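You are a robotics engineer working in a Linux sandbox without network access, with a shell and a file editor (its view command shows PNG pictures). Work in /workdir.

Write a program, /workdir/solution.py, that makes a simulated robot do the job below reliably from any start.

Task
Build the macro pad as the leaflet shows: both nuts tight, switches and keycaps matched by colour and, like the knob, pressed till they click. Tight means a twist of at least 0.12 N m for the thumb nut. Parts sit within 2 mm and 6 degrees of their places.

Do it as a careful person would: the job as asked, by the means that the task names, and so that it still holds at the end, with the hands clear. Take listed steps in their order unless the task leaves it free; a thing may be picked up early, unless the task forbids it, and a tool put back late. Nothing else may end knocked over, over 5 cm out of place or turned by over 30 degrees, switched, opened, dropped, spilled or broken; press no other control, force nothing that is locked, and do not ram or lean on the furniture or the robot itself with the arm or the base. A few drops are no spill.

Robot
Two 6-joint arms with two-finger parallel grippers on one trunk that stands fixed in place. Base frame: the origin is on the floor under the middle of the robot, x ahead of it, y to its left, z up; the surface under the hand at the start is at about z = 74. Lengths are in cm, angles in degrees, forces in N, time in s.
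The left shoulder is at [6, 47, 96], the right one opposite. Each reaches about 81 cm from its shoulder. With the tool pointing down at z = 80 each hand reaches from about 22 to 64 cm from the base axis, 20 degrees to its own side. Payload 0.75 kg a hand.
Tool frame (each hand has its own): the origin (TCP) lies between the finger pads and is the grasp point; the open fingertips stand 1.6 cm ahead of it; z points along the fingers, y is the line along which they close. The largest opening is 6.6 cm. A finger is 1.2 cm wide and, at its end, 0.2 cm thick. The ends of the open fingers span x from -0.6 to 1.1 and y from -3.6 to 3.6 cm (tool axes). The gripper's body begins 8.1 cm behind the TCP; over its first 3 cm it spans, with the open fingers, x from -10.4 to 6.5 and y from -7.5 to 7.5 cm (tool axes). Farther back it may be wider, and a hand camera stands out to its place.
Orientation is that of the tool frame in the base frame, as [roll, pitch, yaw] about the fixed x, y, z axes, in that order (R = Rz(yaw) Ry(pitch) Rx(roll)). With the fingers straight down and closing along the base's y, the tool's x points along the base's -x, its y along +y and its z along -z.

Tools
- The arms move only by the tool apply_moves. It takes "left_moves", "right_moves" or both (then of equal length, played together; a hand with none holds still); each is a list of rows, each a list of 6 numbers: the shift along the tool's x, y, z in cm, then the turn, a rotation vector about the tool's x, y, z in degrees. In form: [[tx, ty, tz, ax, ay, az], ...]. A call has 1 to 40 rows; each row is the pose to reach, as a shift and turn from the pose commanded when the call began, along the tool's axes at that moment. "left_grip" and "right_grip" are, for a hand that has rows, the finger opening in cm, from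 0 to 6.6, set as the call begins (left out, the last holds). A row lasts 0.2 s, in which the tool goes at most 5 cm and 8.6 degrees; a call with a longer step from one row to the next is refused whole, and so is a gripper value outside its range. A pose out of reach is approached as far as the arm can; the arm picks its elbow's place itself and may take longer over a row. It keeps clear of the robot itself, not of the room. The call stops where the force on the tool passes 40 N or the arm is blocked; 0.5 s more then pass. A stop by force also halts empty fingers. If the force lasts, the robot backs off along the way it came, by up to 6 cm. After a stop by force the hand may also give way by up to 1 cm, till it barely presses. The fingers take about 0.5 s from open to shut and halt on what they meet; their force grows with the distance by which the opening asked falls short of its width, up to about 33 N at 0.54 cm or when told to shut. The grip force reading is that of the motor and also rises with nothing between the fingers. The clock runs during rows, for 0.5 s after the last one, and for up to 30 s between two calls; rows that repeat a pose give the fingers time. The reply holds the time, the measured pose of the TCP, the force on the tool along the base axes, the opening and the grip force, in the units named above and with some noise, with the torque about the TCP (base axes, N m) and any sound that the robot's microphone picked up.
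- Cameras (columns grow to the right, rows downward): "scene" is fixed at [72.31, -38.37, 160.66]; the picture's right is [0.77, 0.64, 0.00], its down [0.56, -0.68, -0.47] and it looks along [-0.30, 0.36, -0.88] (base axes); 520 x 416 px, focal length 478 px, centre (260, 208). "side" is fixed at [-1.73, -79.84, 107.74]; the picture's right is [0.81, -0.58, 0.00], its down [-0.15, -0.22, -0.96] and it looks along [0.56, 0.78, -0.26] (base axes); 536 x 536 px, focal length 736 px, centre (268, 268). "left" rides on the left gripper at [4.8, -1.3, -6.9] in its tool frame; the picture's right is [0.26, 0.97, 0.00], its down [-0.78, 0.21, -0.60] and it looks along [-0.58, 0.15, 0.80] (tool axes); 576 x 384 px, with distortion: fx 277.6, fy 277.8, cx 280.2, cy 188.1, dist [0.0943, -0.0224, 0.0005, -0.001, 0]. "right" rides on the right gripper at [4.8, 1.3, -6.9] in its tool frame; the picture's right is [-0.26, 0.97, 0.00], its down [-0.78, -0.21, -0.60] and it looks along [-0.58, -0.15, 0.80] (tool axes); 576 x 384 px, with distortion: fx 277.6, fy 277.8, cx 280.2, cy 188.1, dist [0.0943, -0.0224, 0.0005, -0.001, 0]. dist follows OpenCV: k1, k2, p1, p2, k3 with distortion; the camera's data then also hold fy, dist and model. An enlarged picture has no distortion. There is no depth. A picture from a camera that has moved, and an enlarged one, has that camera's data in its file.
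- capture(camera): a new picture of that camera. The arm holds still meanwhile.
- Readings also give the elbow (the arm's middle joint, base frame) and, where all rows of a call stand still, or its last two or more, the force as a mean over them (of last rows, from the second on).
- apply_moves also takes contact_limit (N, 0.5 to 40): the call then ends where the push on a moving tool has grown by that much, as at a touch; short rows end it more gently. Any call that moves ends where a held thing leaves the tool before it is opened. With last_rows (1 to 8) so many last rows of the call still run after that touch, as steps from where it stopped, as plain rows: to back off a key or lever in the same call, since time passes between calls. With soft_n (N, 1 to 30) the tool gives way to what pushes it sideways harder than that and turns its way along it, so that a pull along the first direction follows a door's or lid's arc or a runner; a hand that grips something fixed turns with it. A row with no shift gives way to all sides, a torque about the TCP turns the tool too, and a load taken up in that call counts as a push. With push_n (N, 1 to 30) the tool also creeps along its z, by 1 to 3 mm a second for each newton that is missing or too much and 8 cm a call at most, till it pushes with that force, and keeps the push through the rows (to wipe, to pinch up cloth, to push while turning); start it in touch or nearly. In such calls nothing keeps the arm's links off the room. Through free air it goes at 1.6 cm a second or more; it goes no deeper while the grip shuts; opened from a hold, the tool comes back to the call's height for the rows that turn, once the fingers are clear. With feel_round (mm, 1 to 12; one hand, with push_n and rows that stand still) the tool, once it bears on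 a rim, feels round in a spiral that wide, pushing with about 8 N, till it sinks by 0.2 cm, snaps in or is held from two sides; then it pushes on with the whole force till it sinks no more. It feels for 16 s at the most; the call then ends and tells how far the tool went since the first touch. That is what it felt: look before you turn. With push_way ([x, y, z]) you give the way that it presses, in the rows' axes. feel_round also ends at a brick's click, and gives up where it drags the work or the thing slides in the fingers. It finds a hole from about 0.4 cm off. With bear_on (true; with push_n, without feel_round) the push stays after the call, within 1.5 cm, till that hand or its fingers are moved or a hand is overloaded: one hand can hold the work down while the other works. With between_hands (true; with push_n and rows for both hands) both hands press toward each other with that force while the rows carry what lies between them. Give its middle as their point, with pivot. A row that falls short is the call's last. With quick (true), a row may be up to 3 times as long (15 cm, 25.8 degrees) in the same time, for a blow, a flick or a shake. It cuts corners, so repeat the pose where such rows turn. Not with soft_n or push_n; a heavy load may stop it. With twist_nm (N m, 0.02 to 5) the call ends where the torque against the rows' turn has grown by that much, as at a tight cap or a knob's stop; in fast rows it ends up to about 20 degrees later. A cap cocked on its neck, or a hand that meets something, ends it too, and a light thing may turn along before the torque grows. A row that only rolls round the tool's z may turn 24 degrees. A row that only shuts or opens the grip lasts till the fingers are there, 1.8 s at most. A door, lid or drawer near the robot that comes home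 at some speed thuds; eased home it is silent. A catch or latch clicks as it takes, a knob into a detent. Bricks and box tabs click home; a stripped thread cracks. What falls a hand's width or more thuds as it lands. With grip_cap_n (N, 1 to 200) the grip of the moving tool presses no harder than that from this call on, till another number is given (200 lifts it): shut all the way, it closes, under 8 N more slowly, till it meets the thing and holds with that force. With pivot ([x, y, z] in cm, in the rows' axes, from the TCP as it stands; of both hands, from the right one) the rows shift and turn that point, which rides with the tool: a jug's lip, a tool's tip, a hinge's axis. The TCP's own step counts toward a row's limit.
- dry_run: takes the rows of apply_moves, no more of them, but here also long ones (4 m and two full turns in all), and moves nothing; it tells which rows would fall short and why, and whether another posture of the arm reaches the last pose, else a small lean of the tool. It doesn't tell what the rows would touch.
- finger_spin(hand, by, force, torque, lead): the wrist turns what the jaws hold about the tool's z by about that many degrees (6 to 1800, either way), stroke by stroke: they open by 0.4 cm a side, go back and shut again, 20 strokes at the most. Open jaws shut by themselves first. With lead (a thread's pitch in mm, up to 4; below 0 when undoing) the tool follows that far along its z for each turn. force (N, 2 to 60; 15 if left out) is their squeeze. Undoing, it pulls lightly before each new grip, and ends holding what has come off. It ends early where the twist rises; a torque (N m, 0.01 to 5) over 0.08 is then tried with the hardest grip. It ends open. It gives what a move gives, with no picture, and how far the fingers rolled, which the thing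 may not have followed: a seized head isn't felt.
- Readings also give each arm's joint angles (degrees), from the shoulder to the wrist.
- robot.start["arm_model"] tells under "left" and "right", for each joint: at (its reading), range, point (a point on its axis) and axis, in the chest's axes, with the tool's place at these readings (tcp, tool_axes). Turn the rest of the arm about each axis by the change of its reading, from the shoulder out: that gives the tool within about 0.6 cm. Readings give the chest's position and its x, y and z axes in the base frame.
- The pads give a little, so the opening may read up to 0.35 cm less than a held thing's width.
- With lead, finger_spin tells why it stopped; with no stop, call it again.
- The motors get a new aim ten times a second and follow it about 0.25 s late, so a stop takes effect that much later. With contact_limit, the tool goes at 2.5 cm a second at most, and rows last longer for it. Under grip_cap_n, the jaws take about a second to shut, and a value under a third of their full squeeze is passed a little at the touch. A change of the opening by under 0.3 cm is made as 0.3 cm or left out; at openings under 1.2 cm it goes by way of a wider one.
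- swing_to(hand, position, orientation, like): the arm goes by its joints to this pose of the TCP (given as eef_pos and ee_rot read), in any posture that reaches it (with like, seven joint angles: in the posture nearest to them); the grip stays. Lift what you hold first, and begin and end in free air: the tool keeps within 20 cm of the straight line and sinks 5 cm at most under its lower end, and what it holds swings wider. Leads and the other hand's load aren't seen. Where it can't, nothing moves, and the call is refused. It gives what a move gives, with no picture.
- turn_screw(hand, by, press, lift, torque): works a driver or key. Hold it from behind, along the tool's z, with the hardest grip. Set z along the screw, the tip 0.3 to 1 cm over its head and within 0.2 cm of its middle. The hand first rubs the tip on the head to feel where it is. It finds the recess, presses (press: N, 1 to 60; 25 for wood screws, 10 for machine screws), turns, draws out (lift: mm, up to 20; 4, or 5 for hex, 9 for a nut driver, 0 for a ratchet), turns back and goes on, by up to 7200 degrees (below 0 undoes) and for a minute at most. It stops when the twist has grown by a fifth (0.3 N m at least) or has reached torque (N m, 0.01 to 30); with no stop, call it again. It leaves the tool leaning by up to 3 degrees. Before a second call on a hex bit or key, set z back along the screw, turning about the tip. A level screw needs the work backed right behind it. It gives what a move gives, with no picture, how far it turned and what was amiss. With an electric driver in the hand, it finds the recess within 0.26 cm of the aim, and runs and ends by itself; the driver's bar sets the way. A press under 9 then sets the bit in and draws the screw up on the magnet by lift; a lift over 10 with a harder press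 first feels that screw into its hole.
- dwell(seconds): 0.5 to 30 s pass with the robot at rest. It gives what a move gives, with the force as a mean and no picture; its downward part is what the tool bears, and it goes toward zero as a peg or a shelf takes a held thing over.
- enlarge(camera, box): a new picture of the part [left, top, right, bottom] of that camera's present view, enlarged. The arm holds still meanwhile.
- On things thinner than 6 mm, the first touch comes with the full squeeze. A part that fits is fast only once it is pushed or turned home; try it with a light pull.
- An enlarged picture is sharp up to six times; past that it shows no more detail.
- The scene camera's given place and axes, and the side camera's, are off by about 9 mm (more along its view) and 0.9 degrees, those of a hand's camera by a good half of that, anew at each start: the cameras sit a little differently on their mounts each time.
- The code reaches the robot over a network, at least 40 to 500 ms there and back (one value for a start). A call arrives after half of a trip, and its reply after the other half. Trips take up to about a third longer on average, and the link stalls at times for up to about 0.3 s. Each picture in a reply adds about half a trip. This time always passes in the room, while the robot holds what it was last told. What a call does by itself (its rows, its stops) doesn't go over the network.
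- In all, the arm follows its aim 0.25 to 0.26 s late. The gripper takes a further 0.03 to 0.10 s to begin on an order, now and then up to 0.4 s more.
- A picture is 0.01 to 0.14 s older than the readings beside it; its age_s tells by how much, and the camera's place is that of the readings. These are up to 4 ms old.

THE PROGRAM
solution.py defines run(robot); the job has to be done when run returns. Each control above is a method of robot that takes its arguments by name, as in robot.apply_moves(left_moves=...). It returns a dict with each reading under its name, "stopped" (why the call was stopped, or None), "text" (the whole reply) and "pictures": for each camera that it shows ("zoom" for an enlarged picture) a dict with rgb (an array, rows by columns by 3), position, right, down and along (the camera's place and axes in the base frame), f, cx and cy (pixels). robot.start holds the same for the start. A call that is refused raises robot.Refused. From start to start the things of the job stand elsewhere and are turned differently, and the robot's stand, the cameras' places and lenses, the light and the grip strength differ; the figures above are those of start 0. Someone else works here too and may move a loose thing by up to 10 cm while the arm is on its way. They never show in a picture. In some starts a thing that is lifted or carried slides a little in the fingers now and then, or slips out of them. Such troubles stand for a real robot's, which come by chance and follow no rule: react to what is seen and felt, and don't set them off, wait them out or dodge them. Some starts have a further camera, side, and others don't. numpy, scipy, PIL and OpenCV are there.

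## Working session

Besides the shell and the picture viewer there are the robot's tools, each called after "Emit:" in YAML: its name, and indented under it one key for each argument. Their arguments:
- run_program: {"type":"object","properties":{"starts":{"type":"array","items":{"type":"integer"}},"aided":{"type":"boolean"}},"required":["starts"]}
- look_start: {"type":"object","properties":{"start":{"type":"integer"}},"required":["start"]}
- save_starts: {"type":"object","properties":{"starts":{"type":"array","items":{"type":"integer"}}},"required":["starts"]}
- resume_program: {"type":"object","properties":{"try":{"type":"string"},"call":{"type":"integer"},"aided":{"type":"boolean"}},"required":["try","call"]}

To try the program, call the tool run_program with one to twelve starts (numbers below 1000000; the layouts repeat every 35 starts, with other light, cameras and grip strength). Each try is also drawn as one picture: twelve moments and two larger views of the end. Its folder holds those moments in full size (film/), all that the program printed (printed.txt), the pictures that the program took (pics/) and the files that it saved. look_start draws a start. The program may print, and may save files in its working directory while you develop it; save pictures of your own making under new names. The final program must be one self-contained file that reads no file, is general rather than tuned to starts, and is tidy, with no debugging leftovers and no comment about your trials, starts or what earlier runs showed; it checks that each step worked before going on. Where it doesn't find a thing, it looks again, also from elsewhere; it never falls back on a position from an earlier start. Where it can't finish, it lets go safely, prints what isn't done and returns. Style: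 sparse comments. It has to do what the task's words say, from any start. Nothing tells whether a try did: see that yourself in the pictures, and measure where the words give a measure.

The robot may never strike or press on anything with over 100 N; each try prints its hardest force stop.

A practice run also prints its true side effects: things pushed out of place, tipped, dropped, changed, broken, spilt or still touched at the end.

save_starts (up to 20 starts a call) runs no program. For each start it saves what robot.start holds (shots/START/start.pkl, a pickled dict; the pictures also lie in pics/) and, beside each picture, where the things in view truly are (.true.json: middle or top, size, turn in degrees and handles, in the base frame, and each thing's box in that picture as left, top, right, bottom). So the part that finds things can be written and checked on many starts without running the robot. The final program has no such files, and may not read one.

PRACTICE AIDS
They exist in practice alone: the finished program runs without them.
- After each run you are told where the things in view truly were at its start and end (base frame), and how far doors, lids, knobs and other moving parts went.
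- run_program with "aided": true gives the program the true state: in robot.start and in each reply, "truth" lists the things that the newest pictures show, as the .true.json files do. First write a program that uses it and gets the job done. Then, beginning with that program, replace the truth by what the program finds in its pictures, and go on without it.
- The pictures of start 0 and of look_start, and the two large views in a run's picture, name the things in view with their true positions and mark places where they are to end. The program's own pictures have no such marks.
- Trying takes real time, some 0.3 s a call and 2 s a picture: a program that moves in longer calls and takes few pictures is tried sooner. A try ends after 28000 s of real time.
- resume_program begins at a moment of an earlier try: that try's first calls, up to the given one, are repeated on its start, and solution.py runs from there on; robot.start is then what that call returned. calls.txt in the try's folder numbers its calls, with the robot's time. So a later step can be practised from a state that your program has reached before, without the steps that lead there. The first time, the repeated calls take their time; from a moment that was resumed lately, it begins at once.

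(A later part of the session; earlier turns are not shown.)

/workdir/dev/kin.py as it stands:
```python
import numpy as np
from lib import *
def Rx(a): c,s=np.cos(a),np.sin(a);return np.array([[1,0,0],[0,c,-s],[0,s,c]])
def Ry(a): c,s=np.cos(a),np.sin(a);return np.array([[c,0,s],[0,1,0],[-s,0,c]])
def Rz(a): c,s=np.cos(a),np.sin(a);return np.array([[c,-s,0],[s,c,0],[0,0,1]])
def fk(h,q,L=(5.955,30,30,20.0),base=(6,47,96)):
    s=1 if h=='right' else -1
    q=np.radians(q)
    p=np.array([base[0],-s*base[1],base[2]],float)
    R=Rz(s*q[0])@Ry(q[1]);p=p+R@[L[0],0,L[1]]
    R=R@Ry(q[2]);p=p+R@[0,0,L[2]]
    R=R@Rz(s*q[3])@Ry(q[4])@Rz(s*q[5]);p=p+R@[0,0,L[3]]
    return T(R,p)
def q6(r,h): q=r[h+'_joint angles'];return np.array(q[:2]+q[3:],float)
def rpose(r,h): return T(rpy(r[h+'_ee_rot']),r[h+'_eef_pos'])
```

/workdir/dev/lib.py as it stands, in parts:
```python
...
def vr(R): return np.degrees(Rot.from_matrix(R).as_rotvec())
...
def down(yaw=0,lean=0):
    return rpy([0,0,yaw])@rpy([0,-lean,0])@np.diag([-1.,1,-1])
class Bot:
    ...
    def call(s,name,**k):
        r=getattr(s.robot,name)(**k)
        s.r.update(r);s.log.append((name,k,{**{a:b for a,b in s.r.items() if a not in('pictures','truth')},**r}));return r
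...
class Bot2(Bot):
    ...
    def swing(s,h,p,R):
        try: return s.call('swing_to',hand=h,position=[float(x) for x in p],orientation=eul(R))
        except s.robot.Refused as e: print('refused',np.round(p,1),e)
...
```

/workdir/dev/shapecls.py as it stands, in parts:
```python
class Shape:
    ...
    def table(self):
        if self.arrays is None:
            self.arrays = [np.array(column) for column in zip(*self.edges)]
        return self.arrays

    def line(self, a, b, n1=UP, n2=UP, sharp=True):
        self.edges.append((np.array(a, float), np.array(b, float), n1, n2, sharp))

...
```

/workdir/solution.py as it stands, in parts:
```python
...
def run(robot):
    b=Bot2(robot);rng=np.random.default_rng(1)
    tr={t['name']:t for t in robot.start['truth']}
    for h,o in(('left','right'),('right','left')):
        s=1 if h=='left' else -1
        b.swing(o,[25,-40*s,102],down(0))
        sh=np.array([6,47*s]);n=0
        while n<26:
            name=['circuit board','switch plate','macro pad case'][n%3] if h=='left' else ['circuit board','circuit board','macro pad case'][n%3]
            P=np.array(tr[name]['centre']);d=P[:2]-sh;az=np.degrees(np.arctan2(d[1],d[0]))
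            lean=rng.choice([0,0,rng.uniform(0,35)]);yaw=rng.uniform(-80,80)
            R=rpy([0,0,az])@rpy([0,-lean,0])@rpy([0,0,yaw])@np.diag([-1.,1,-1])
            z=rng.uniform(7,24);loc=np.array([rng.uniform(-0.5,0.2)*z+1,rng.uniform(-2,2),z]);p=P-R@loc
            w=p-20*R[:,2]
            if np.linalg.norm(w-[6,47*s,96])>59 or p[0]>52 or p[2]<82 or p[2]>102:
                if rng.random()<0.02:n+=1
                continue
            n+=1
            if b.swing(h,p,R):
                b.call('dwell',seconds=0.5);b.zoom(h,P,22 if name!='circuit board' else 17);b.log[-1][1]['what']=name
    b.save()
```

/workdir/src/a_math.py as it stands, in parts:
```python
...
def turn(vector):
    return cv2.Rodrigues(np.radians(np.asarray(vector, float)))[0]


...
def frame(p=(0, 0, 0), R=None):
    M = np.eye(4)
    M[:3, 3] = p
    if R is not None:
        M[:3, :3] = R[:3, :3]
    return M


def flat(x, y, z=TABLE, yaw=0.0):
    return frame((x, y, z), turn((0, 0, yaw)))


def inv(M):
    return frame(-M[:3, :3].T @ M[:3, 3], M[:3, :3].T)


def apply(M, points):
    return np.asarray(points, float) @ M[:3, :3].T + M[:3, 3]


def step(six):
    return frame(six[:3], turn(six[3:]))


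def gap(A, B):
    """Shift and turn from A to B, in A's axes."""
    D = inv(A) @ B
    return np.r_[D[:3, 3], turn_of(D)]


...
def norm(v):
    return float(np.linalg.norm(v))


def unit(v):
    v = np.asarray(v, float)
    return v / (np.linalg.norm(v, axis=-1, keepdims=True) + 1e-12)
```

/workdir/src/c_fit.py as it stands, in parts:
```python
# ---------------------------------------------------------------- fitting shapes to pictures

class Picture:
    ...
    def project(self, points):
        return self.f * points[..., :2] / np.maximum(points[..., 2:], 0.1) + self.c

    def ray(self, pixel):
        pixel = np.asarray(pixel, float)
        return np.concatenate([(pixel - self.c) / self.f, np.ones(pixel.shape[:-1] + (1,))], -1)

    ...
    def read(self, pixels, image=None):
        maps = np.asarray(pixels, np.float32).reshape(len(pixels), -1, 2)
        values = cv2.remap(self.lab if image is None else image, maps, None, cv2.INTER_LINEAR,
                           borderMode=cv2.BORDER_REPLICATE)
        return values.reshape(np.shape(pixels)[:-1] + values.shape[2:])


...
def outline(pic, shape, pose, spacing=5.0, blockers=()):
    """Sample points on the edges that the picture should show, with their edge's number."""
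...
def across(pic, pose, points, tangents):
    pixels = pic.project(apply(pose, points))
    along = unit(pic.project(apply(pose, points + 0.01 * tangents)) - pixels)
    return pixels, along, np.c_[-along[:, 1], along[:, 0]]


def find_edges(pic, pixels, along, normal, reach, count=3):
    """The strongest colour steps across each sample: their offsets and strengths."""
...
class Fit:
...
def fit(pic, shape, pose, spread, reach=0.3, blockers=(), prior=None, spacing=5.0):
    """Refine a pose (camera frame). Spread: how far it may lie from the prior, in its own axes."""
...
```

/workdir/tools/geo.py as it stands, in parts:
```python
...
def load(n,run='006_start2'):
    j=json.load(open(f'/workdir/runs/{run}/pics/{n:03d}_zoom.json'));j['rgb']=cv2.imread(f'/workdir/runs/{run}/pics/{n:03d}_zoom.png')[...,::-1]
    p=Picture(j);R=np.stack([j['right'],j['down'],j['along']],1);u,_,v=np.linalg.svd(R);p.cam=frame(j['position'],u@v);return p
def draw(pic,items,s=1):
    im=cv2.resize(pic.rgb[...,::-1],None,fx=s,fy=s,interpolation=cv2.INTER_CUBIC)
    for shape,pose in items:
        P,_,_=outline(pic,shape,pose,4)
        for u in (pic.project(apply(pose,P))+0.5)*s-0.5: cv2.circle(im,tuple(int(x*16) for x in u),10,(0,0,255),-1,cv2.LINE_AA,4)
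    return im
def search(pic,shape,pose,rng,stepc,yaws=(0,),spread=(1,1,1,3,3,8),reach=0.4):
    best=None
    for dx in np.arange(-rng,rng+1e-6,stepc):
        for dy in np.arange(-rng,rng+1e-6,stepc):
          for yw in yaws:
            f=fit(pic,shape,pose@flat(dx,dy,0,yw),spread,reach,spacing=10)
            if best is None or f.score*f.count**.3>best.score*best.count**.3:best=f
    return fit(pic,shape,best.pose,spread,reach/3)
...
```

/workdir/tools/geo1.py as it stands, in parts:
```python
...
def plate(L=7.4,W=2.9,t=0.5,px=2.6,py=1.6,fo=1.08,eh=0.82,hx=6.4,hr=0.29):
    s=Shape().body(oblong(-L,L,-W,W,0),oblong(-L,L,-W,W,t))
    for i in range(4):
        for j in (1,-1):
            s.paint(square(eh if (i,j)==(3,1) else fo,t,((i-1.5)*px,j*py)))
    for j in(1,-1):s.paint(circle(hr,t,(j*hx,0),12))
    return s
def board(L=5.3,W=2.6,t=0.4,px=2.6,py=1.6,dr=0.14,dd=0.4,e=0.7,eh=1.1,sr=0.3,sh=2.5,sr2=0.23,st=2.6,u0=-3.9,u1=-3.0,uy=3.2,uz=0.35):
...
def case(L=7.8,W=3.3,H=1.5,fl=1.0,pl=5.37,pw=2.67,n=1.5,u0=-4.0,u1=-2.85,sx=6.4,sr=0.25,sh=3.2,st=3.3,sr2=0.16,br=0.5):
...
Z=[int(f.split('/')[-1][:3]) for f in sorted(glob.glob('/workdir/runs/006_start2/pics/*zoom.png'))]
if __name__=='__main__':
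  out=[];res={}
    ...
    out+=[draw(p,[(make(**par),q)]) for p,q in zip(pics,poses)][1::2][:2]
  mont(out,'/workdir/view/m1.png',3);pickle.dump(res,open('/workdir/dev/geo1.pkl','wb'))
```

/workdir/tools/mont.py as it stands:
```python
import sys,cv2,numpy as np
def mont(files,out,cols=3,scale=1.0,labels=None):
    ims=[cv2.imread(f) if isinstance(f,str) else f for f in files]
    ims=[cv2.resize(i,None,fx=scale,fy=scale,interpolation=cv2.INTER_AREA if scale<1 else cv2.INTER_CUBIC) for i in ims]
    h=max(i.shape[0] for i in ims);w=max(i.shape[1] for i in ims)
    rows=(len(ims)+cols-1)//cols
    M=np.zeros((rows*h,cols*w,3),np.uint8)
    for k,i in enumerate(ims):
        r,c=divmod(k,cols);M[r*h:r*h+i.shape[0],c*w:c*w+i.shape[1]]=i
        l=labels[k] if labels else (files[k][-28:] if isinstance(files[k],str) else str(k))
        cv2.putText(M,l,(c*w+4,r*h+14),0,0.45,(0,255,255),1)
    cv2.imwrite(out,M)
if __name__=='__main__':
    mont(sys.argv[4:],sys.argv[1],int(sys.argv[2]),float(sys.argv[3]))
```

```bash
cd /workdir; cat >> src/c_fit.py <<'E'
def edge_maps(pic, shrink):
    """Edge strength across each of eight directions, saturated and widened."""
    small = cv2.resize(pic.lab, None, fx=1 / shrink, fy=1 / shrink, interpolation=cv2.INTER_AREA) * np.float32((0.8, 1, 1))
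    gx, gy = (cv2.Sobel(small, cv2.CV_32F, *d, scale=0.25) for d in ((1, 0), (0, 1)))
    xx, xy, yy = (gx * gx).sum(2), (gx * gy).sum(2), (gy * gy).sum(2)
    maps = []
    for angle in np.arange(8) * np.pi / 8:
        power = xx * np.cos(angle) ** 2 + xy * np.sin(2 * angle) + yy * np.sin(angle) ** 2
        share = (power / (xx + yy + 1e-6)) ** 3
        maps.append(cv2.GaussianBlur((share * power / (power + 30)).astype(np.float32), (0, 0), 0.8))
    return np.array(maps)


def search(pic, shape, poses, radius, spread, grain=0.1, tries=3, blockers=()):
    """Slide the outlines of the poses over the picture; refine the best places. Best fit first."""
    scale = pic.f / norm(poses[0][:3, 3])
    shrink = max(1.0, grain * scale)
    n = int(np.ceil(radius * scale / shrink))
    maps = np.pad(edge_maps(pic, shrink), ((0, 0), (n + 1, n + 1), (n + 1, n + 1)))
    windows = np.lib.stride_tricks.sliding_window_view(maps, (2 * n + 1, 2 * n + 1), (1, 2))
    peaks = []
    for pose in poses:
        points, tangents, _ = outline(pic, shape, pose, 2.5 * shrink, blockers)
        if len(points) < 12:
            continue
        pixels, _, normal = across(pic, pose, points, tangents)
        u, v = np.round((pixels + 0.5) / shrink + 0.5).astype(int).T
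        way = np.round(np.arctan2(normal[:, 1], normal[:, 0]) * 8 / np.pi).astype(int) % 8
        score = windows[way, v, u].mean(0)
        rows, columns = np.nonzero(score >= cv2.dilate(score, np.ones((5, 5))))
        for k in np.argsort(-score[rows, columns])[:tries]:
            sight = pic.ray(pic.project(pose[:3, 3]) + shrink * (np.array([columns[k], rows[k]]) - n))
            peaks.append((score[rows[k], columns[k]], frame(unit(sight) * norm(pose[:3, 3]), pose)))
    peaks.sort(key=lambda peak: -peak[0])
    fits = [fit(pic, shape, pose, spread, 2.5 * grain, blockers) for _, pose in peaks[:tries]]
    return sorted(fits, key=lambda f: -f.score) or [Fit(poses[0])]


E
cat > tools/cal1.py <<'E'
import sys;__name__='x'
exec(open('/workdir/tools/geo1.py').read().replace("def search(","def search0("))
exec(open('/workdir/src/c_fit.py').read())
sh={'macro pad case':case(H=1.58,fl=0.98,pl=5.35,pw=2.68,u0=-4.06,u1=-2.95,sr=0.245,sh=3.1,br=0.57),'switch plate':plate(fo=1.09),'circuit board':board(t=0.47,dr=0.135,e=0.66,eh=1.14,sh=2.42,st=2.54,u0=-3.94,u1=-3.12,uy=3.06,uz=0.25)}
def truepose(t):
    x,y,_=t['centre']
    if t['name']=='macro pad case':return flat(x,y,74,t['yaw'])
    if t['name']=='switch plate':return flat(x,y,75.3,t['yaw'])
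    return flat(x,y,74,t['yaw'])@flat(0,-0.28,0)
D={}
for st in (5,15,32):
    log=pickle.load(open(f'/workdir/runs/007_start{st}/log.pkl','rb'));tr={t['name']:t for t in log[0][2]['truth']};obs=[]
    for n,k,r in log:
        if n=='swing_to':cmd=k
        if n!='enlarge':continue
        z=r['pictures']['zoom'];p=Picture(z);R=np.stack([z['right'],z['down'],z['along']],1);u,_,v=np.linalg.svd(R);cam=frame(z['position'],u@v)
        P=truepose(tr[k['what']]);f=search(p,sh[k['what']],[inv(cam)@P@flat(0,0,0,a) for a in(-4,0,4)],3.5,(1,1,1,4,4,4))[0]
        f=fit(p,sh[k['what']],f.pose,(1,1,1,4,4,4),0.12)
        h=k['camera'];q=r[h+'_joint angles']
        obs.append(dict(h=h,what=k['what'],P=P,cam=cam,pose=f.pose,info=f.info,score=f.score,count=f.count,q=np.array(q[:2]+q[3:]),tool=frame(r[h+'_eef_pos'],Rotation.from_euler('xyz',r[h+'_ee_rot'],degrees=True).as_matrix()),cmd=frame(cmd['position'],Rotation.from_euler('xyz',cmd['orientation'],degrees=True).as_matrix()),force=r[h+'_wrist_force']))
    print(st,[(o['h'][0]+o['what'][0],round(o['score'],2)) for o in obs if o['score']<0.62],len(obs))
    D[st]=obs
pickle.dump(D,open('/workdir/dev/cal1.pkl','wb'))
E
time python3 tools/cal1.py
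cat > tools/cal2.py <<'E'
import sys,pickle;sys.path.insert(0,'/workdir/dev')
from kin import fk
exec(open('/workdir/src/a_math.py').read())
np.set_printoptions(precision=2,suppress=True,linewidth=200)
D=pickle.load(open('/workdir/dev/cal1.pkl','rb'))
X0={'left':frame((4.8,-1.3,-6.9),turn((-31.15,-24.0,72.5))),'right':frame((4.8,1.3,-6.9),turn((-25.66,-33.42,100.83)))}
def exactq(h,q,tool):
    return least_squares(lambda x:np.r_[gap(tool,fk(h,x))/[.004,.004,.004,.03,.03,.03],(x-q)/.03],q).x
for st,obs in D.items():
    for o in obs:o['qe']=exactq(o['h'],o['q'],o['tool'])
def grav(q):
    a=np.radians(q);u=np.sin(a[1]+0.196);f=np.sin(a[1]+a[2]);w=np.sin(a[1]+a[2])*np.cos(a[4])+np.cos(a[1]+a[2])*np.sin(a[4])*np.cos(a[3])
    return u,f,w
def run(model,n,sig,name):
  print(name)
  for st,obs in D.items():
    for h in('left','right'):
        O=[o for o in obs if o['h']==h and o['score']>0.55];names=sorted(set(o['what'] for o in O))
        def errs(x):
            return np.array([gap(o['P']@flat(*x[n+3*names.index(o['what']):][:2],0,x[n+3*names.index(o['what'])+2]),model(h,o,x)@o['pose']) for o in O])
        def res(x): return np.r_[(errs(x)/[.05,.05,.05,.15,.15,.15]).ravel(),x[:n]/sig,x[n:]/np.tile([.04,.04,.3],len(names))]
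        s=least_squares(res,np.zeros(n+3*len(names)),loss='soft_l1');e=errs(s.x)
        print(' ',st,h[0],len(O),'rms',1.48*np.median(np.abs(e),0),'x',s.x[:n])
if __name__=='__main__':
    run(lambda h,o,x:fk(h,o['qe']+x[:6])@X0[h]@step(x[6:12]),12,np.r_[[3]*6,[.5]*3,[.5]*3],'offsets+mount')
    def m2(h,o,x):
        u,f,w=grav(o['qe']);d=x[:6].copy();d[1]+=x[12]*(u+0.6*f+0.15*w);d[2]+=x[13]*(f+0.3*w);d[4]+=x[14]*w
        return fk(h,o['qe']+d)@X0[h]@step(x[6:12])
    run(m2,15,np.r_[[3]*6,[.5]*3,[.5]*3,2,2,2],'+flex')
    def m3(h,o,x):
        return frame((6,47 if h=='left' else -47,96))@step(x[15:21])@frame((-6,-47 if h=='left' else 47,-96))@m2(h,o,x)
    run(m3,21,np.r_[[3]*6,[.5]*3,[.5]*3,2,2,2,[.5]*3,[1]*3],'+base')
E
time python3 tools/cal2.py | sed 's/  */ /g'
```

```text
5 [('lm', 0.52), ('lm', 0.53), ('lc', 0.49), ('lc', 0.52), ('lm', 0.52), ('lc', 0.48), ('lm', 0.44), ('lc', 0.54), ('lm', 0.45), ('lc', 0.51), ('rc', 0.45), ('rc', 0.47), ('rm', 0.29), ('rc', 0.45), ('rc', 0.44), ('rm', 0.33), ('rc', 0.57), ('rc', 0.49), ('rm', 0.42), ('rc', 0.43), ('rc', 0.39), ('rm', 0.35), ('rc', 0.52), ('rc', 0.5), ('rm', 0.3), ('rc', 0.43), ('rm', 0.35), ('rc', 0.39), ('rc', 0.41), ('rc', 0.45), ('rm', 0.38), ('rc', 0.49)] 52
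15 [] 50
32 [('lc', 0.53), ('lc', 0.59), ('lc', 0.51), ('rc', 0.59), ('rm', 0.41), ('rm', 0.44)] 51
offsets+mount
 5 l 16 rms [0.03 0.04 0.06 0.15 0.25 0.02] x [-1.48 0.83 -1.2 2. 2.9 2.44 0.2 -0.27 0.61 0.01 0.29 0.1 ]
 5 r 5 rms [0.07 0.05 0.05 0.46 0.65 0.16] x [-1.79 1.73 -1.31 4.1 -0.99 1.27 0.68 0.96 -2.21 -0.51 -0.27 -0.2 ]
 15 l 26 rms [0.02 0.01 0.07 0.14 0.1 0.05] x [-1.15 -0.23 0.22 3.13 -0.08 -0.81 -0.06 0.17 -0.25 0.49 -0.11 -0.05]
 15 r 24 rms [0.02 0.01 0.06 0.18 0.18 0.05] x [-0.7 -0.17 0.16 2.08 0.09 0.36 0.13 0.69 -0.13 -0.43 -0.45 -0.29]
 32 l 24 rms [0.04 0.03 0.08 0.26 0.25 0.04] x [-1.26 1.09 -1.53 2.09 3.27 -1.31 -0.06 0.53 -0.47 -0.3 -0.44 -0.21]
 32 r 23 rms [0.02 0.03 0.01 0.17 0.12 0.04] x [ 1. 0.22 0.12 -2.26 -1.08 0.51 0.11 -0.14 -0.85 0.02 -0.09 -0.06]
+flex
 5 l 16 rms [0.04 0.06 0.03 0.16 0.22 0.02] x [-1.44 1.58 -3.04 2.02 2.86 2.42 0.2 -0.21 0.49 -0.03 0.28 0.1 -0.39 1.71 -0.47]
 5 r 5 rms [0.06 0.03 0.04 0.16 0.03 0.09] x [-2.16 -0.78 -0.99 3.97 -0.43 1.18 1.07 0.2 -1.2 -0.73 -0.18 -0.14 1.33 -1.48 5.02]
 15 l 26 rms [0.02 0.01 0.07 0.17 0.11 0.05] x [-1.14 -0.53 0.24 3.12 -0.11 -0.8 -0.06 0.15 -0.22 0.5 -0.12 -0.05 0.14 0.12 0.06]
 15 r 24 rms [0.02 0.01 0.06 0.19 0.1 0.05] x [-0.71 -0.49 -0.45 2.09 0.03 0.36 0.14 0.66 -0.1 -0.44 -0.47 -0.3 0.18 0.7 0.11]
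 32 l 24 rms [0.05 0.02 0.07 0.29 0.28 0.04] x [-1.26 1.75 -2.13 2.11 3.2 -1.31 -0.06 0.6 -0.58 -0.33 -0.43 -0.21 -0.35 0.51 -0.23]
 32 r 23 rms [0.02 0.03 0.02 0.19 0.13 0.04] x [ 1.02 -0.07 0.12 -2.27 -1.05 0.55 0.1 -0.2 -0.77 0.04 -0.1 -0.06 0.12 0.02 0.3 ]
+base
 5 l 16 rms [0.04 0.05 0.03 0.12 0.11 0.03] x [-0.63 0.65 -1.74 2. 2.73 2.75 0.21 -0.19 0.39 -0.07 0.29 0.1 0.11 1.45 -0.48 0.78 0.14 -0.26 -0.32 -0.39 0.07]
 5 r 5 rms [0.06 0.04 0.01 0.15 0.09 0.07] x [-1.81 -2.16 -0.4 3.83 -0.46 1.3 0.92 0.11 -0.91 -0.52 -0.3 -0.22 1.29 -1.49 4.69 0.01 -0.11 0.03 -0.64 0.74 -0.17]
 15 l 26 rms [0.02 0.02 0.05 0.16 0.1 0.03] x [-0.83 -0.05 -0.28 3.04 -0.04 -0.81 -0.09 0.2 -0.26 0.51 -0.08 -0.02 0.05 0.21 0.08 -0.02 0.3 0.01 -0.13 0.07 0.09]
 15 r 24 rms [0.02 0.02 0.03 0.09 0.09 0.04] x [-0.58 -2.11 -0.01 1.97 0.14 0.25 0.16 0.6 -0.05 -0.53 -0.53 -0.34 0.3 0.41 0.16 0.13 -0.02 -0.06 -0.84 0.95 -0.06]
 32 l 24 rms [0.03 0.02 0.05 0.17 0.25 0.05] x [-0.44 -0.91 -0.31 2.03 3.25 -1.03 -0.07 0.47 -0.46 -0.4 -0.38 -0.2 0.48 0.07 -0.13 0.97 0.11 -0.38 -0.05 0.28 0.05]
 32 r 23 rms [0.02 0.02 0.02 0.15 0.12 0.06] x [ 0.51 -0.64 0.03 -2.21 -1.01 0.5 0.06 -0.17 -0.8 -0.01 -0.02 -0. 0.04 -0.01 0.19 -0.48 0.22 0.01 -0.78 0.24 0.06]
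real	0m8.523s
user	0m8.568s
sys	0m0.149s

real	0m14.944s
user	0m15.047s
sys	0m0.054s
```

```bash
cd /workdir
f=($(ls runs/007_start5/pics/*zoom.png)); g=($(ls runs/007_start32/pics/*zoom.png)); python3 tools/mont.py view/m1.png 3 1 ${f[0]} ${f[1]} ${f[28]} ${f[30]} ${g[0]} ${g[28]}
```

```text
(no output)
```

View /workdir/view/m1.png

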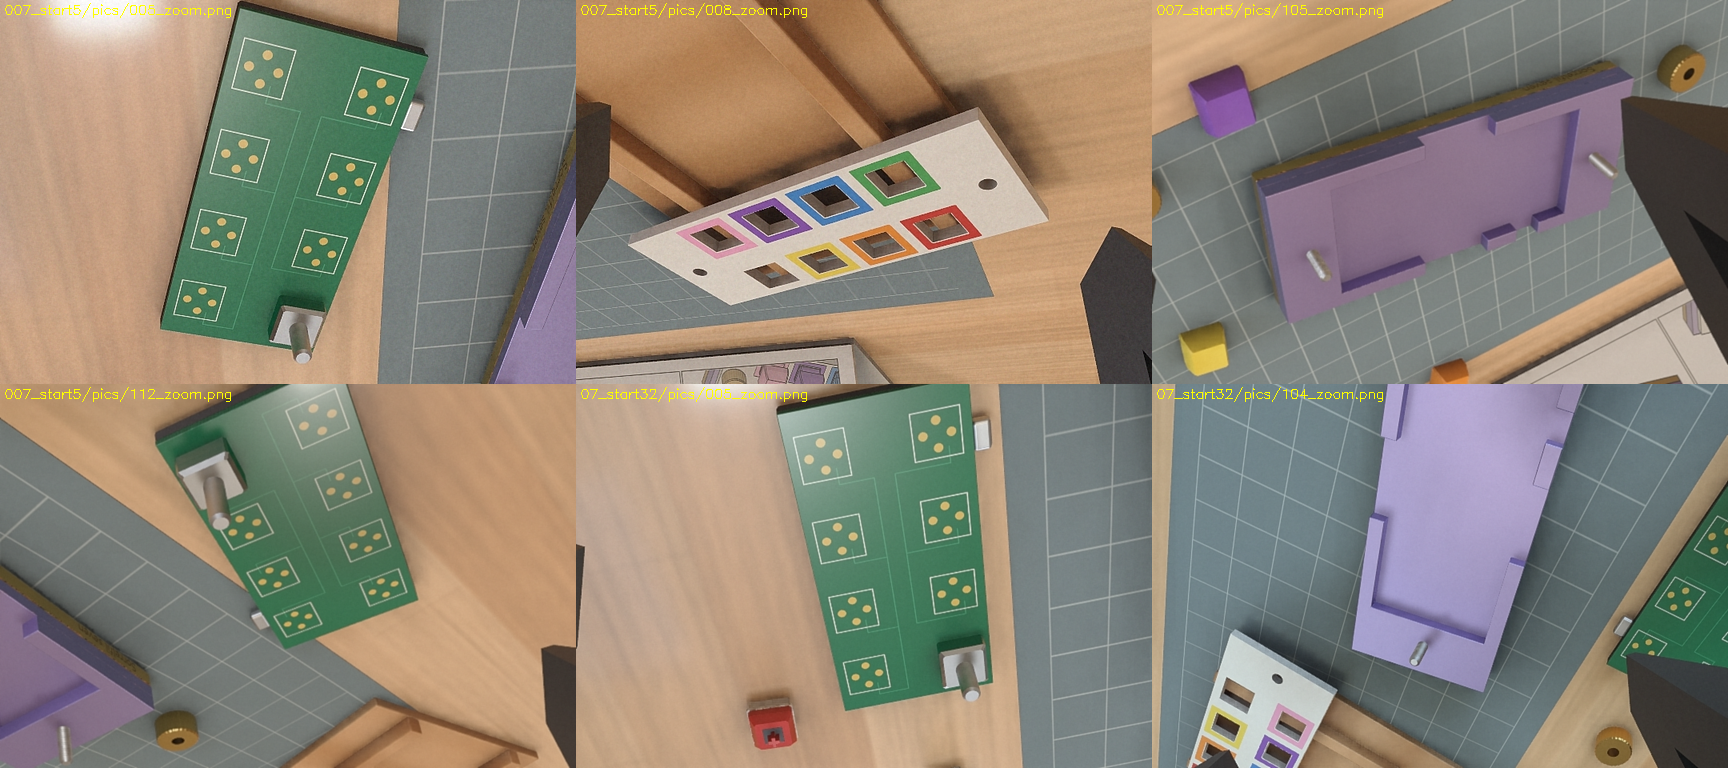

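```bash
cd /workdir; cat > tools/cal3.py <<'E'
import sys;__name__='x'
exec(open('/workdir/tools/cal1.py').read().split('D={}')[0])
D=pickle.load(open('/workdir/dev/cal1.pkl','rb'));out=[]
for st in (5,15,32):
    log=pickle.load(open(f'/workdir/runs/007_start{st}/log.pkl','rb'))
    E=[(k,r) for n,k,r in log if n=='enlarge']
    for h in('left','right'):
        s0=log[0][2]['pictures'][h]
        O=[]
        for (k,r),o in zip(E,D[st]):
            if o['h']!=h:continue
            p=Picture(r['pictures']['zoom']);P,Tg,_=outline(p,sh[o['what']],o['pose'],5);px,al,n=across(p,o['pose'],P,Tg);off,stg=find_edges(p,px,al,n,4,1);ok=stg[:,0]>5
            O.append((p,o['pose'],P[ok],n[ok],((px*n).sum(1)+off[:,0])[ok]))
            if st==5 and len(O) in(1,2,3):out.append(draw(p,[(sh[o['what']],o['pose'])]))
        O=O[:12]
        def res(x):
            R=[]
            for i,(p,po,P,n,t) in enumerate(O):
                c=apply(po@step(x[5+6*i:][:6]),P);u=c[:,:2]/c[:,2:];u=u*(1+x[4]*(u**2).sum(1,keepdims=True))
                R.append(((p.f*(u*(1+x[0])*[1,1+x[1]]+x[2:4])+p.c)*n).sum(1)-t)
            return np.concatenate(R)
        s=least_squares(res,np.zeros(5+6*len(O)),loss='cauchy',f_scale=0.5,max_nfev=15)
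        print(st,h,s0['f'],s0['cx'],s0['cy'],s0['dist'][:2],'fit df,asp,cx,cy,k1',s.x[:5].round(4),np.median(np.abs(res(0*s.x))).round(3),np.median(np.abs(s.fun)).round(3))
mont(out,'/workdir/view/m1.png',3)
E
python3 tools/cal3.py
```

```text
5 left 277.6 280.2 188.1 [ 0.094 -0.022] fit df,asp,cx,cy,k1 [ 0.002 -0.005 -0.001  0.008  0.001] 0.232 0.189
5 right 277.6 280.2 188.1 [ 0.094 -0.022] fit df,asp,cx,cy,k1 [-0.001 -0.009 -0.013  0.    -0.015] 1.052 1.005
15 left 277.6 280.2 188.1 [ 0.094 -0.022] fit df,asp,cx,cy,k1 [-0.005 -0.003 -0.001  0.003 -0.001] 0.146 0.13
15 right 277.6 280.2 188.1 [ 0.094 -0.022] fit df,asp,cx,cy,k1 [ 0.005 -0.008  0.     0.019 -0.001] 0.207 0.178
32 left 277.6 280.2 188.1 [ 0.094 -0.022] fit df,asp,cx,cy,k1 [-0.003 -0.004 -0.001  0.008 -0.002] 0.134 0.117
32 right 277.6 280.2 188.1 [ 0.094 -0.022] fit df,asp,cx,cy,k1 [-0.014 -0.002  0.003 -0.006  0.004] 0.229 0.203
```

View /workdir/view/m1.png

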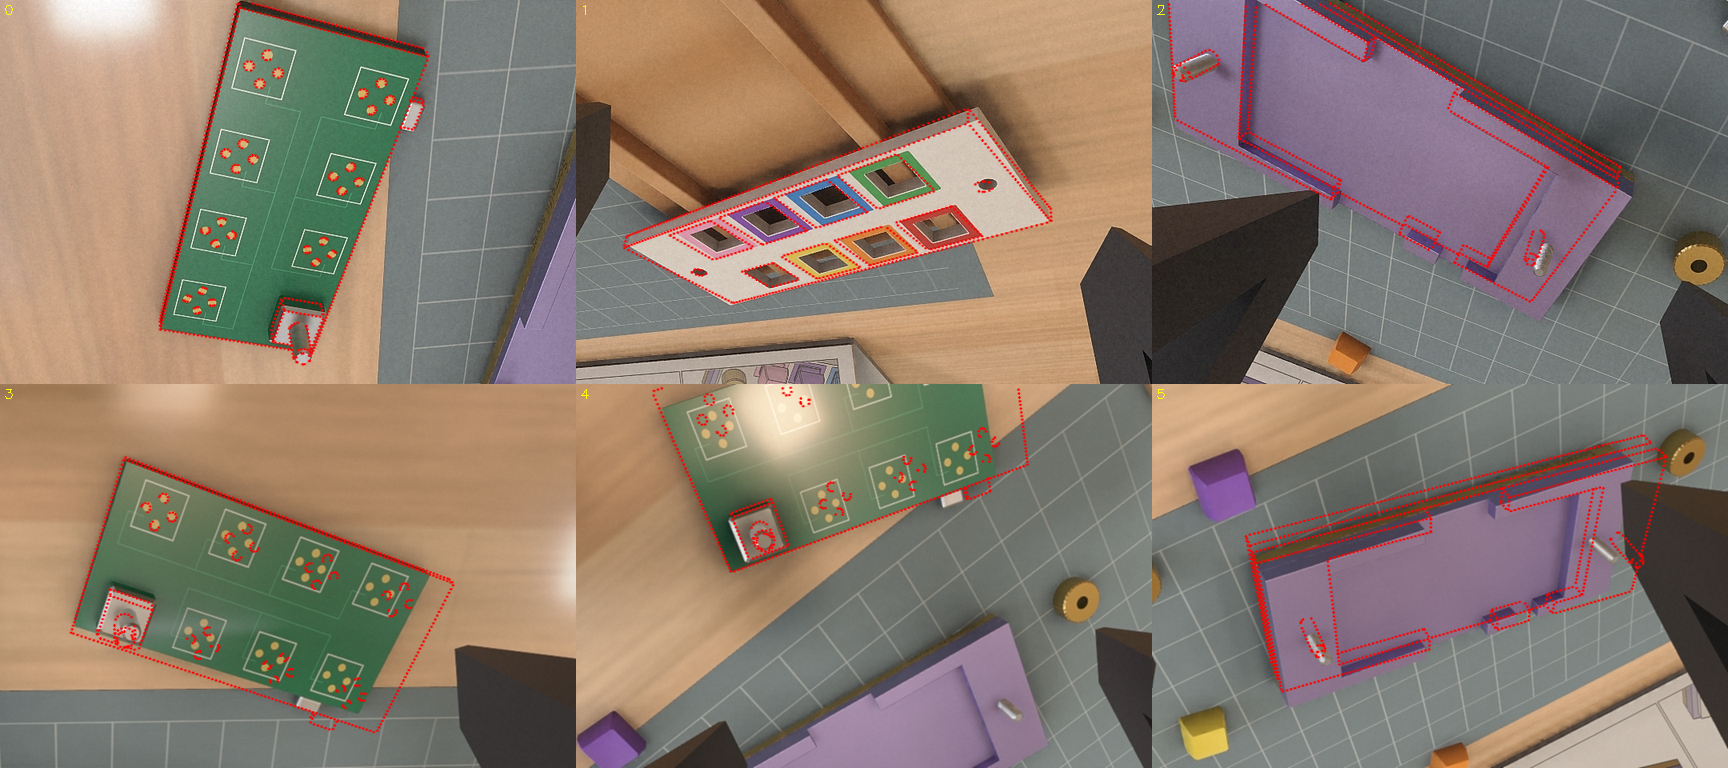

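```bash
cd /workdir
cat > tools/fr1.py <<'E'
import sys;sys.path.insert(0,'/workdir/dev')
__name__='x'
exec(open('/workdir/tools/cal2.py').read())
for st,obs in D.items():
  for h in('left','right'):
    O=[o for o in obs if o['h']==h]
    for o in O:o['qc']=least_squares(lambda x:gap(o['cmd'],fk(h,x)),o['qe']).x
    lag=np.array([o['qc']-o['qe'] for o in O])[1:];sg=np.sign(np.diff([o['qc'] for o in O],axis=0));G=np.array([grav(o['qe']) for o in O])[1:]
    big=np.abs(np.diff([o['qc'] for o in O],axis=0))>3
    s=f'{st} {h[0]} '
    for j in range(6):
        A=np.c_[np.ones(len(lag)),sg[:,j]]
        if j==1:A=np.c_[A,G[:,0]+0.6*G[:,1]]
        if j==2:A=np.c_[A,G[:,1]]
        m=big[:,j];c=np.linalg.lstsq(A[m],lag[m,j],rcond=None)[0];s+=f'| {c} {np.std(A[m]@c-lag[m,j]):.2f} '
    print(s)
E
python3 tools/fr1.py | sed 's/  */ /g'
cat > solution.py <<'E'
import sys; sys.path.insert(0,'/workdir/dev')
from kin import *
def run(robot):
    b=Bot2(robot);out=[]
    b.swing('right',[25,-40,102],down(0))
    h='left'
    for q0 in (np.array([62,39,72,0,69,62.]),np.array([30,5,110,0,65,0.])):
        C=fk(h,q0);b.swing(h,C[:3,3],C[:3,:3]);q=q0.copy()
        def goq(qn,n=1,tag=''):
            nonlocal q
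            rows=[]
            for i in range(1,n+1):
                D=np.linalg.inv(fk(h,q))@fk(h,q+(qn-q)*i/n);rows.append([*map(float,D[:3,3]),*map(float,vr(D[:3,:3]))])
            r=b.call('apply_moves',left_moves=rows);q=qn.copy();out.append((tag,r['time'],q.copy(),q6(r,h),rpose(r,h),r[h+'_wrist_force']))
        for amp in (2,-2,2,-2,0):
            for i in range(10):
                goq(q+(q0+amp*np.array([0.7,1,1,1,1,1])-q)/(10-i),1,'ramp')
            for i in range(3):goq(q,5,'rest')
        for amp in (3,-3,3,0):
            goq(q0+amp*np.array([0.7,1,1,1,1,1]),2,'jump');goq(q,1,'rest');goq(q,5,'rest')
    pickle.dump(out,open('out.pkl','wb'))
E
```

```text
5 l | [-0.03 0.13] 0.16 | [-0.02 0.68 -0.94] 0.12 | [-0.37 0.44 -0.12] 0.13 | [0.09 0.05] 0.11 | [-0.1 0.17] 0.16 | [-0.03 0.33] 0.21 
5 r | [0. 0.13] 0.13 | [ 0.26 0.78 -1.16] 0.14 | [-0.77 0.51 0.25] 0.22 | [0.09 0.09] 0.16 | [-0.15 0.17] 0.22 | [0.02 0.44] 0.17 
15 l | [-0.06 0.12] 0.18 | [ 0.2 0.74 -1.05] 0.12 | [ 0.56 0.32 -1.24] 0.21 | [0.14 0.32] 0.16 | [0.03 0.1 ] 0.16 | [-0.03 0.26] 0.26 
15 r | [0.03 0.24] 0.10 | [-0.18 0.78 -0.82] 0.13 | [ 1.18 0.48 -1.84] 0.21 | [-0.04 0.11] 0.27 | [-0.16 0.14] 0.23 | [0.03 0.31] 0.19 
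32 l | [0.03 0.02] 0.15 | [-0.14 0.69 -0.85] 0.09 | [-0.11 0.31 -0.39] 0.14 | [-0.09 0.13] 0.00 | [-0.08 0.14] 0.21 | [0.01 0.28] 0.16 
32 r | [0.04 0.24] 0.07 | [-0.1 0.79 -0.85] 0.09 | [ 0.62 0.32 -1.31] 0.20 | [-0.02 0.05] 0.36 | [-0.06 0.13] 0.19 | [-0.01 0.32] 0.28 
```

Emit:
run_program:
  starts: [3]

```text
start 3: the program crashed; ended at 97 s after 71 calls; force stops 0; side effects: none; picture: runs/008_start3/film.png
truly, at the start (base frame, cm): macro pad case middle [53.6, 16.0, 75.6], turned -85.0 degrees; circuit board middle [41.7, 43.9, 76.2], turned -85.0 degrees; switch plate middle [50.5, 38.7, 75.5], turned -78.0 degrees; thumb nut middle [39.5, 7.7, 74.5], turned 111.0 degrees; thumb nut middle [47.1, 5.1, 74.5], turned -47.0 degrees; pad switch middle [42.1, -6.2, 74.8], turned 56.0 degrees; pad switch middle [38.8, 1.1, 74.8], turned -158.0 degrees; pad switch middle [33.7, -0.8, 74.8], turned -27.0 degrees; pad switch middle [37.3, -20.4, 74.8], turned -96.0 degrees; pad switch middle [38.1, 12.7, 74.8], turned -51.0 degrees; pad switch middle [51.1, -9.7, 74.8], turned -108.0 degrees; pad switch middle [46.8, -8.6, 74.8], turned -51.0 degrees; pad keycap middle [43.7, 12.0, 74.6], turned -73.0 degrees; pad keycap middle [48.0, -3.6, 74.6], turned -90.0 degrees; pad keycap middle [54.1, -1.4, 74.6], turned -5.0 degrees; pad keycap middle [45.3, -13.4, 74.6], turned -162.0 degrees
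truly, at the end (base frame, cm): macro pad case middle [53.6, 16.0, 75.6], turned -85.0 degrees; circuit board middle [41.7, 43.9, 76.2], turned -85.0 degrees; switch plate middle [50.5, 38.7, 75.5], turned -78.0 degrees; thumb nut middle [39.5, 7.7, 74.5], turned 111.0 degrees; thumb nut middle [47.1, 5.1, 74.5], turned -47.0 degrees; pad switch middle [42.1, -6.2, 74.8], turned 56.0 degrees; pad switch middle [38.8, 1.1, 74.8], turned -158.0 degrees; pad switch middle [33.7, -0.8, 74.8], turned -27.0 degrees; pad switch middle [37.3, -20.4, 74.8], turned -96.0 degrees; pad switch middle [38.1, 12.7, 74.8], turned -51.0 degrees; pad switch middle [51.1, -9.7, 74.8], turned -108.0 degrees; pad switch middle [46.8, -8.6, 74.8], turned -51.0 degrees; pad keycap middle [43.7, 12.0, 74.6], turned -73.0 degrees; pad keycap middle [48.0, -3.6, 74.6], turned -90.0 degrees; pad keycap middle [54.1, -1.4, 74.6], turned -5.0 degrees; pad keycap middle [45.3, -13.4, 74.6], turned -162.0 degrees
Traceback (most recent call last):
  File "solution.py", line 20, in run
    goq(q0+amp*np.array([0.7,1,1,1,1,1]),2,'jump');goq(q,1,'rest');goq(q,5,'rest')
    ~~~^^^^^^^^^^^^^^^^^^^^^^^^^^^^^^^^^^^^^^^^^^^
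  File "solution.py", line 14, in goq
    r=b.call('apply_moves',left_moves=rows);q=qn.copy();out.append((tag,r['time'],q.copy(),q6(r,h),rpose(r,h),r[h+'_wrist_force']))
  File "/workdir/dev/lib.py", line 14, in call
    r=getattr(s.robot,name)(**k)
Refused: row 1 steps farther than a row can; nothing moved
```

```bash
cd /workdir; cat > tools/fr2.py <<'E'
import sys,glob;sys.path.insert(0,'/workdir/dev')
__name__='x'
exec(open('/workdir/tools/cal2.py').read().split('for st,obs in D')[0])
out=pickle.load(open(sorted(glob.glob('/workdir/runs/*_start3/out.pkl'))[-1],'rb'))
im=np.full((900,1500,3),255,np.uint8)
for k in range(2):
    O=out[k*len(out)//2:(k+1)*len(out)//2]
    qc=np.array([o[2] for o in O]);qe=np.array([exactq('left',o[3],o[4]) for o in O]);q0=qc[-1]
    for j in range(6):
        y0=75+150*j;x=10+750*k+np.arange(len(O))*9.4
        for g in range(-3,4):cv2.line(im,(750*k,y0-g*22),(750*k+740,y0-g*22),(220,220,220) if g else (150,150,150))
        for v,c in((qc[:,j]-q0[j],(255,0,0)),(qe[:,j]-q0[j],(0,0,255)),(qc[:,j]-qe[:,j],(0,150,0))):
            P=np.c_[x,y0-22*v].astype(np.int32);cv2.polylines(im,[P],False,c,1,cv2.LINE_AA)
    lag=qc-qe
    for i in (9,12,22,25,35,38,48,51,65,66,67,68,69,70):print(k,O[i][0],lag[i],O[i][5])
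cv2.imwrite('/workdir/view/m1.png',im)
E
python3 tools/fr2.py | sed 's/  */ /g'
```

```text
Traceback (most recent call last):
  File "/workdir/tools/fr2.py", line 4, in <module>
    out=pickle.load(open(sorted(glob.glob('/workdir/runs/*_start3/out.pkl'))[-1],'rb'))
                         ~~~~~~~~~~~~~~~~~~~~~~~~~~~~~~~~~~~~~~~~~~~~~~~~~~~^^^^
IndexError: list index out of range
```

View /workdir/view/m1.png

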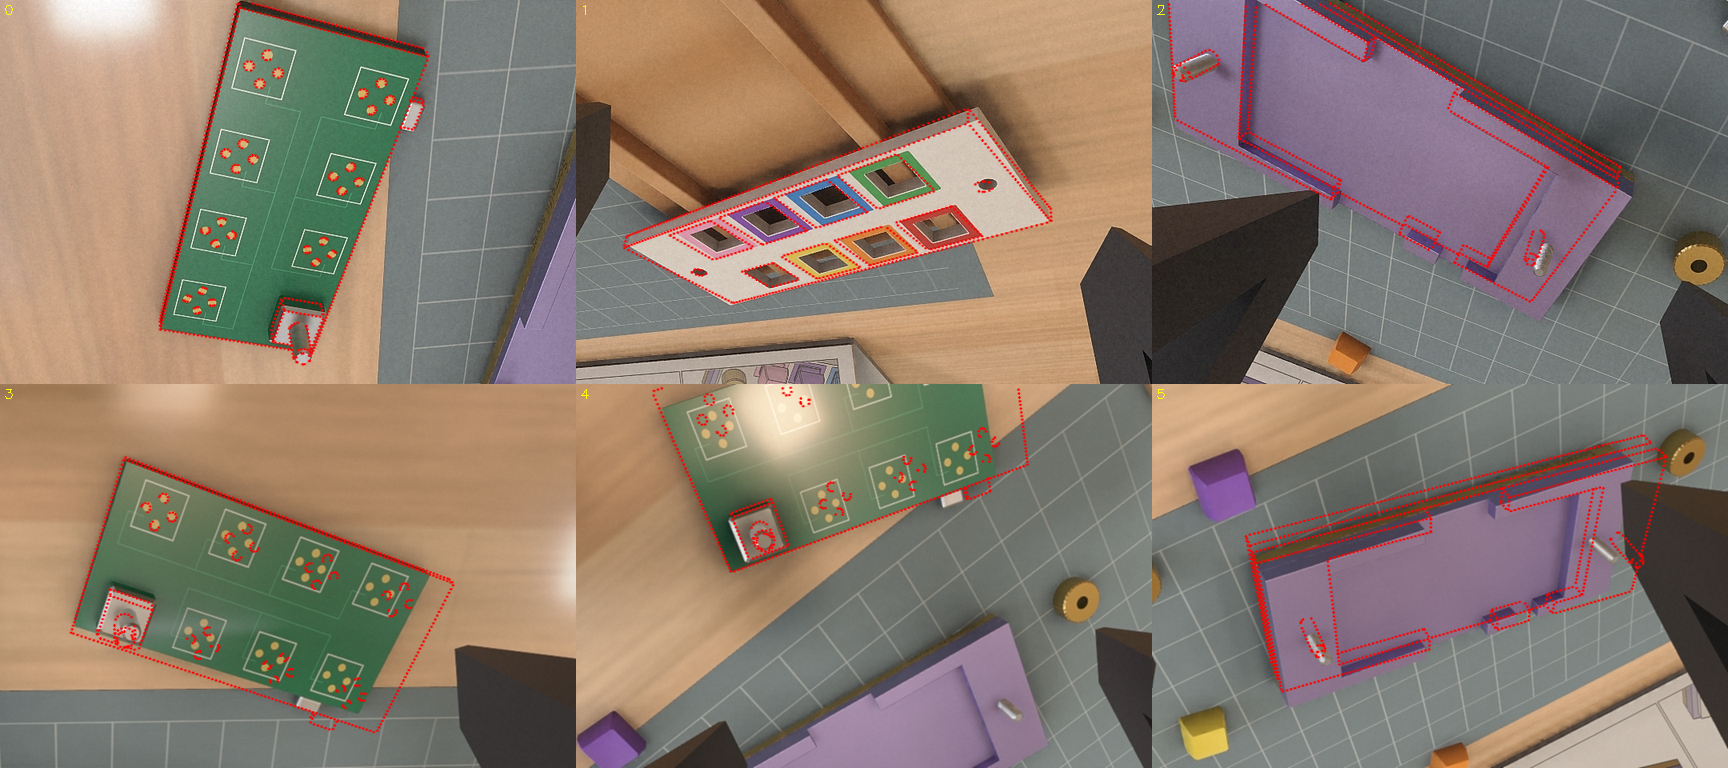

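```bash
cd /workdir; sed -i "s/,2,'jump')/,4,'jump')/" solution.py
```

```text
(no output)
```

Emit:
run_program:
  starts: [3]

```text
start 3: the program ran to its end; ended at 221 s after 157 calls; force stops 0; side effects: none; picture: runs/009_start3/film.png
truly, at the start (base frame, cm): macro pad case middle [53.6, 16.0, 75.6], turned -85.0 degrees; circuit board middle [41.7, 43.9, 76.2], turned -85.0 degrees; switch plate middle [50.5, 38.7, 75.5], turned -78.0 degrees; thumb nut middle [39.5, 7.7, 74.5], turned 111.0 degrees; thumb nut middle [47.1, 5.1, 74.5], turned -47.0 degrees; pad switch middle [42.1, -6.2, 74.8], turned 56.0 degrees; pad switch middle [38.8, 1.1, 74.8], turned -158.0 degrees; pad switch middle [33.7, -0.8, 74.8], turned -27.0 degrees; pad switch middle [37.3, -20.4, 74.8], turned -96.0 degrees; pad switch middle [38.1, 12.7, 74.8], turned -51.0 degrees; pad switch middle [51.1, -9.7, 74.8], turned -108.0 degrees; pad switch middle [46.8, -8.6, 74.8], turned -51.0 degrees; pad keycap middle [43.7, 12.0, 74.6], turned -73.0 degrees; pad keycap middle [48.0, -3.6, 74.6], turned -90.0 degrees; pad keycap middle [54.1, -1.4, 74.6], turned -5.0 degrees; pad keycap middle [45.3, -13.4, 74.6], turned -162.0 degrees
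truly, at the end (base frame, cm): macro pad case middle [53.6, 16.0, 75.6], turned -85.0 degrees; circuit board middle [41.7, 43.9, 76.2], turned -85.0 degrees; switch plate middle [50.5, 38.7, 75.5], turned -78.0 degrees; thumb nut middle [39.5, 7.7, 74.5], turned 111.0 degrees; thumb nut middle [47.1, 5.1, 74.5], turned -47.0 degrees; pad switch middle [42.1, -6.2, 74.8], turned 56.0 degrees; pad switch middle [38.8, 1.1, 74.8], turned -158.0 degrees; pad switch middle [33.7, -0.8, 74.8], turned -27.0 degrees; pad switch middle [37.3, -20.4, 74.8], turned -96.0 degrees; pad switch middle [38.1, 12.7, 74.8], turned -51.0 degrees; pad switch middle [51.1, -9.7, 74.8], turned -108.0 degrees; pad switch middle [46.8, -8.6, 74.8], turned -51.0 degrees; pad keycap middle [43.7, 12.0, 74.6], turned -73.0 degrees; pad keycap middle [48.0, -3.6, 74.6], turned -90.0 degrees; pad keycap middle [54.1, -1.4, 74.6], turned -5.0 degrees; pad keycap middle [45.3, -13.4, 74.6], turned -162.0 degrees
```

```bash
cd /workdir; python3 tools/fr2.py | sed 's/  */ /g'
```

```text
0 ramp [ 0.24 -0.62 -0.25 0.14 0.05 0.48] [-1.4, 2.5, 1.4]
0 rest [ 0.23 -0.67 -0.31 0.12 -0. 0.48] [-1.5, 1.6, 0.3]
0 ramp [-0.34 -2.19 -0.79 -0.02 -0.38 -0.21] [-0.4, 0.7, -1.4]
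0 rest [-0.32 -2.05 -0.58 0.03 -0.4 -0.25] [0.2, -0.9, -1.3]
0 ramp [ 0.32 -0.48 -0.19 -0.03 0.1 0.5 ] [0.5, 0.3, 0.8]
0 rest [ 0.28 -0.58 -0.29 -0.09 0.08 0.5 ] [0.3, 1.1, 0.0]
0 ramp [-0.27 -2.1 -1. -0.11 -0.12 -0.21] [-0.2, -0.3, -2.8]
0 rest [-0.18 -1.91 -0.87 -0.1 -0.08 -0.11] [1.2, -1.0, -2.4]
0 jump [ 0.23 -0.44 -0.14 0.31 0.19 0.04] [0.0, 0.2, 1.4]
0 rest [ 0.21 -0.47 -0.3 0.3 0.19 -0.01] [0.8, -0.8, 2.1]
0 rest [ 0.2 -0.47 -0.36 0.32 0.21 -0.01] [1.0, 0.4, 1.4]
0 jump [-0.17 -1.99 -1.29 -0.19 -0.01 -0.21] [0.1, -1.0, -2.2]
0 rest [-0.16 -1.93 -1.12 -0.17 -0.03 -0.15] [0.3, -0.6, -2.1]
0 rest [-0.13 -1.97 -0.97 -0.18 -0.03 -0.13] [0.0, -0.1, -2.3]
1 ramp [ 0.36 -0.07 -0.46 -0.04 0.3 0.29] [0.2, 0.5, 0.9]
1 rest [ 0.31 -0.33 -0.46 -0.01 0.07 0.16] [-0.3, 1.7, 0.8]
1 ramp [-0.4 -1.38 -1. 0.03 -0.18 -0.31] [0.2, -0.3, -2.3]
1 rest [-0.34 -1.27 -0.76 0.07 -0.12 -0.29] [-0.5, 0.3, -1.0]
1 ramp [ 0.24 -0.36 0.08 0.15 0.15 0.24] [1.2, 0.2, 1.0]
1 rest [ 0.22 -0.39 -0.15 0.11 0.11 0.24] [0.9, -0.4, 1.3]
1 ramp [-0.32 -1.58 -0.59 -0.2 -0.43 -0.11] [0.8, -1.1, -3.1]
1 rest [-0.2 -1.25 -0.54 -0.21 0.14 -0.11] [1.8, -1.4, -1.7]
1 jump [ 0.43 -0.14 -0.14 0.11 0.22 0.58] [-0.2, 0.8, 1.4]
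1 rest [ 0.38 -0.26 -0.14 0.07 0.12 0.46] [0.6, 1.4, 1.6]
1 rest [ 0.36 -0.3 -0.17 0.08 0.11 0.4 ] [-1.0, 1.2, 1.7]
1 jump [-0.39 -1.48 -1.01 -0.02 -0.13 -0.35] [-0.3, 0.1, -2.8]
1 rest [-0.32 -1.5 -0.89 -0.02 -0.11 -0.22] [0.2, -0.3, -2.5]
1 rest [-0.28 -1.42 -0.89 -0.01 -0.12 -0.2 ] [0.8, -1.0, -1.7]
```

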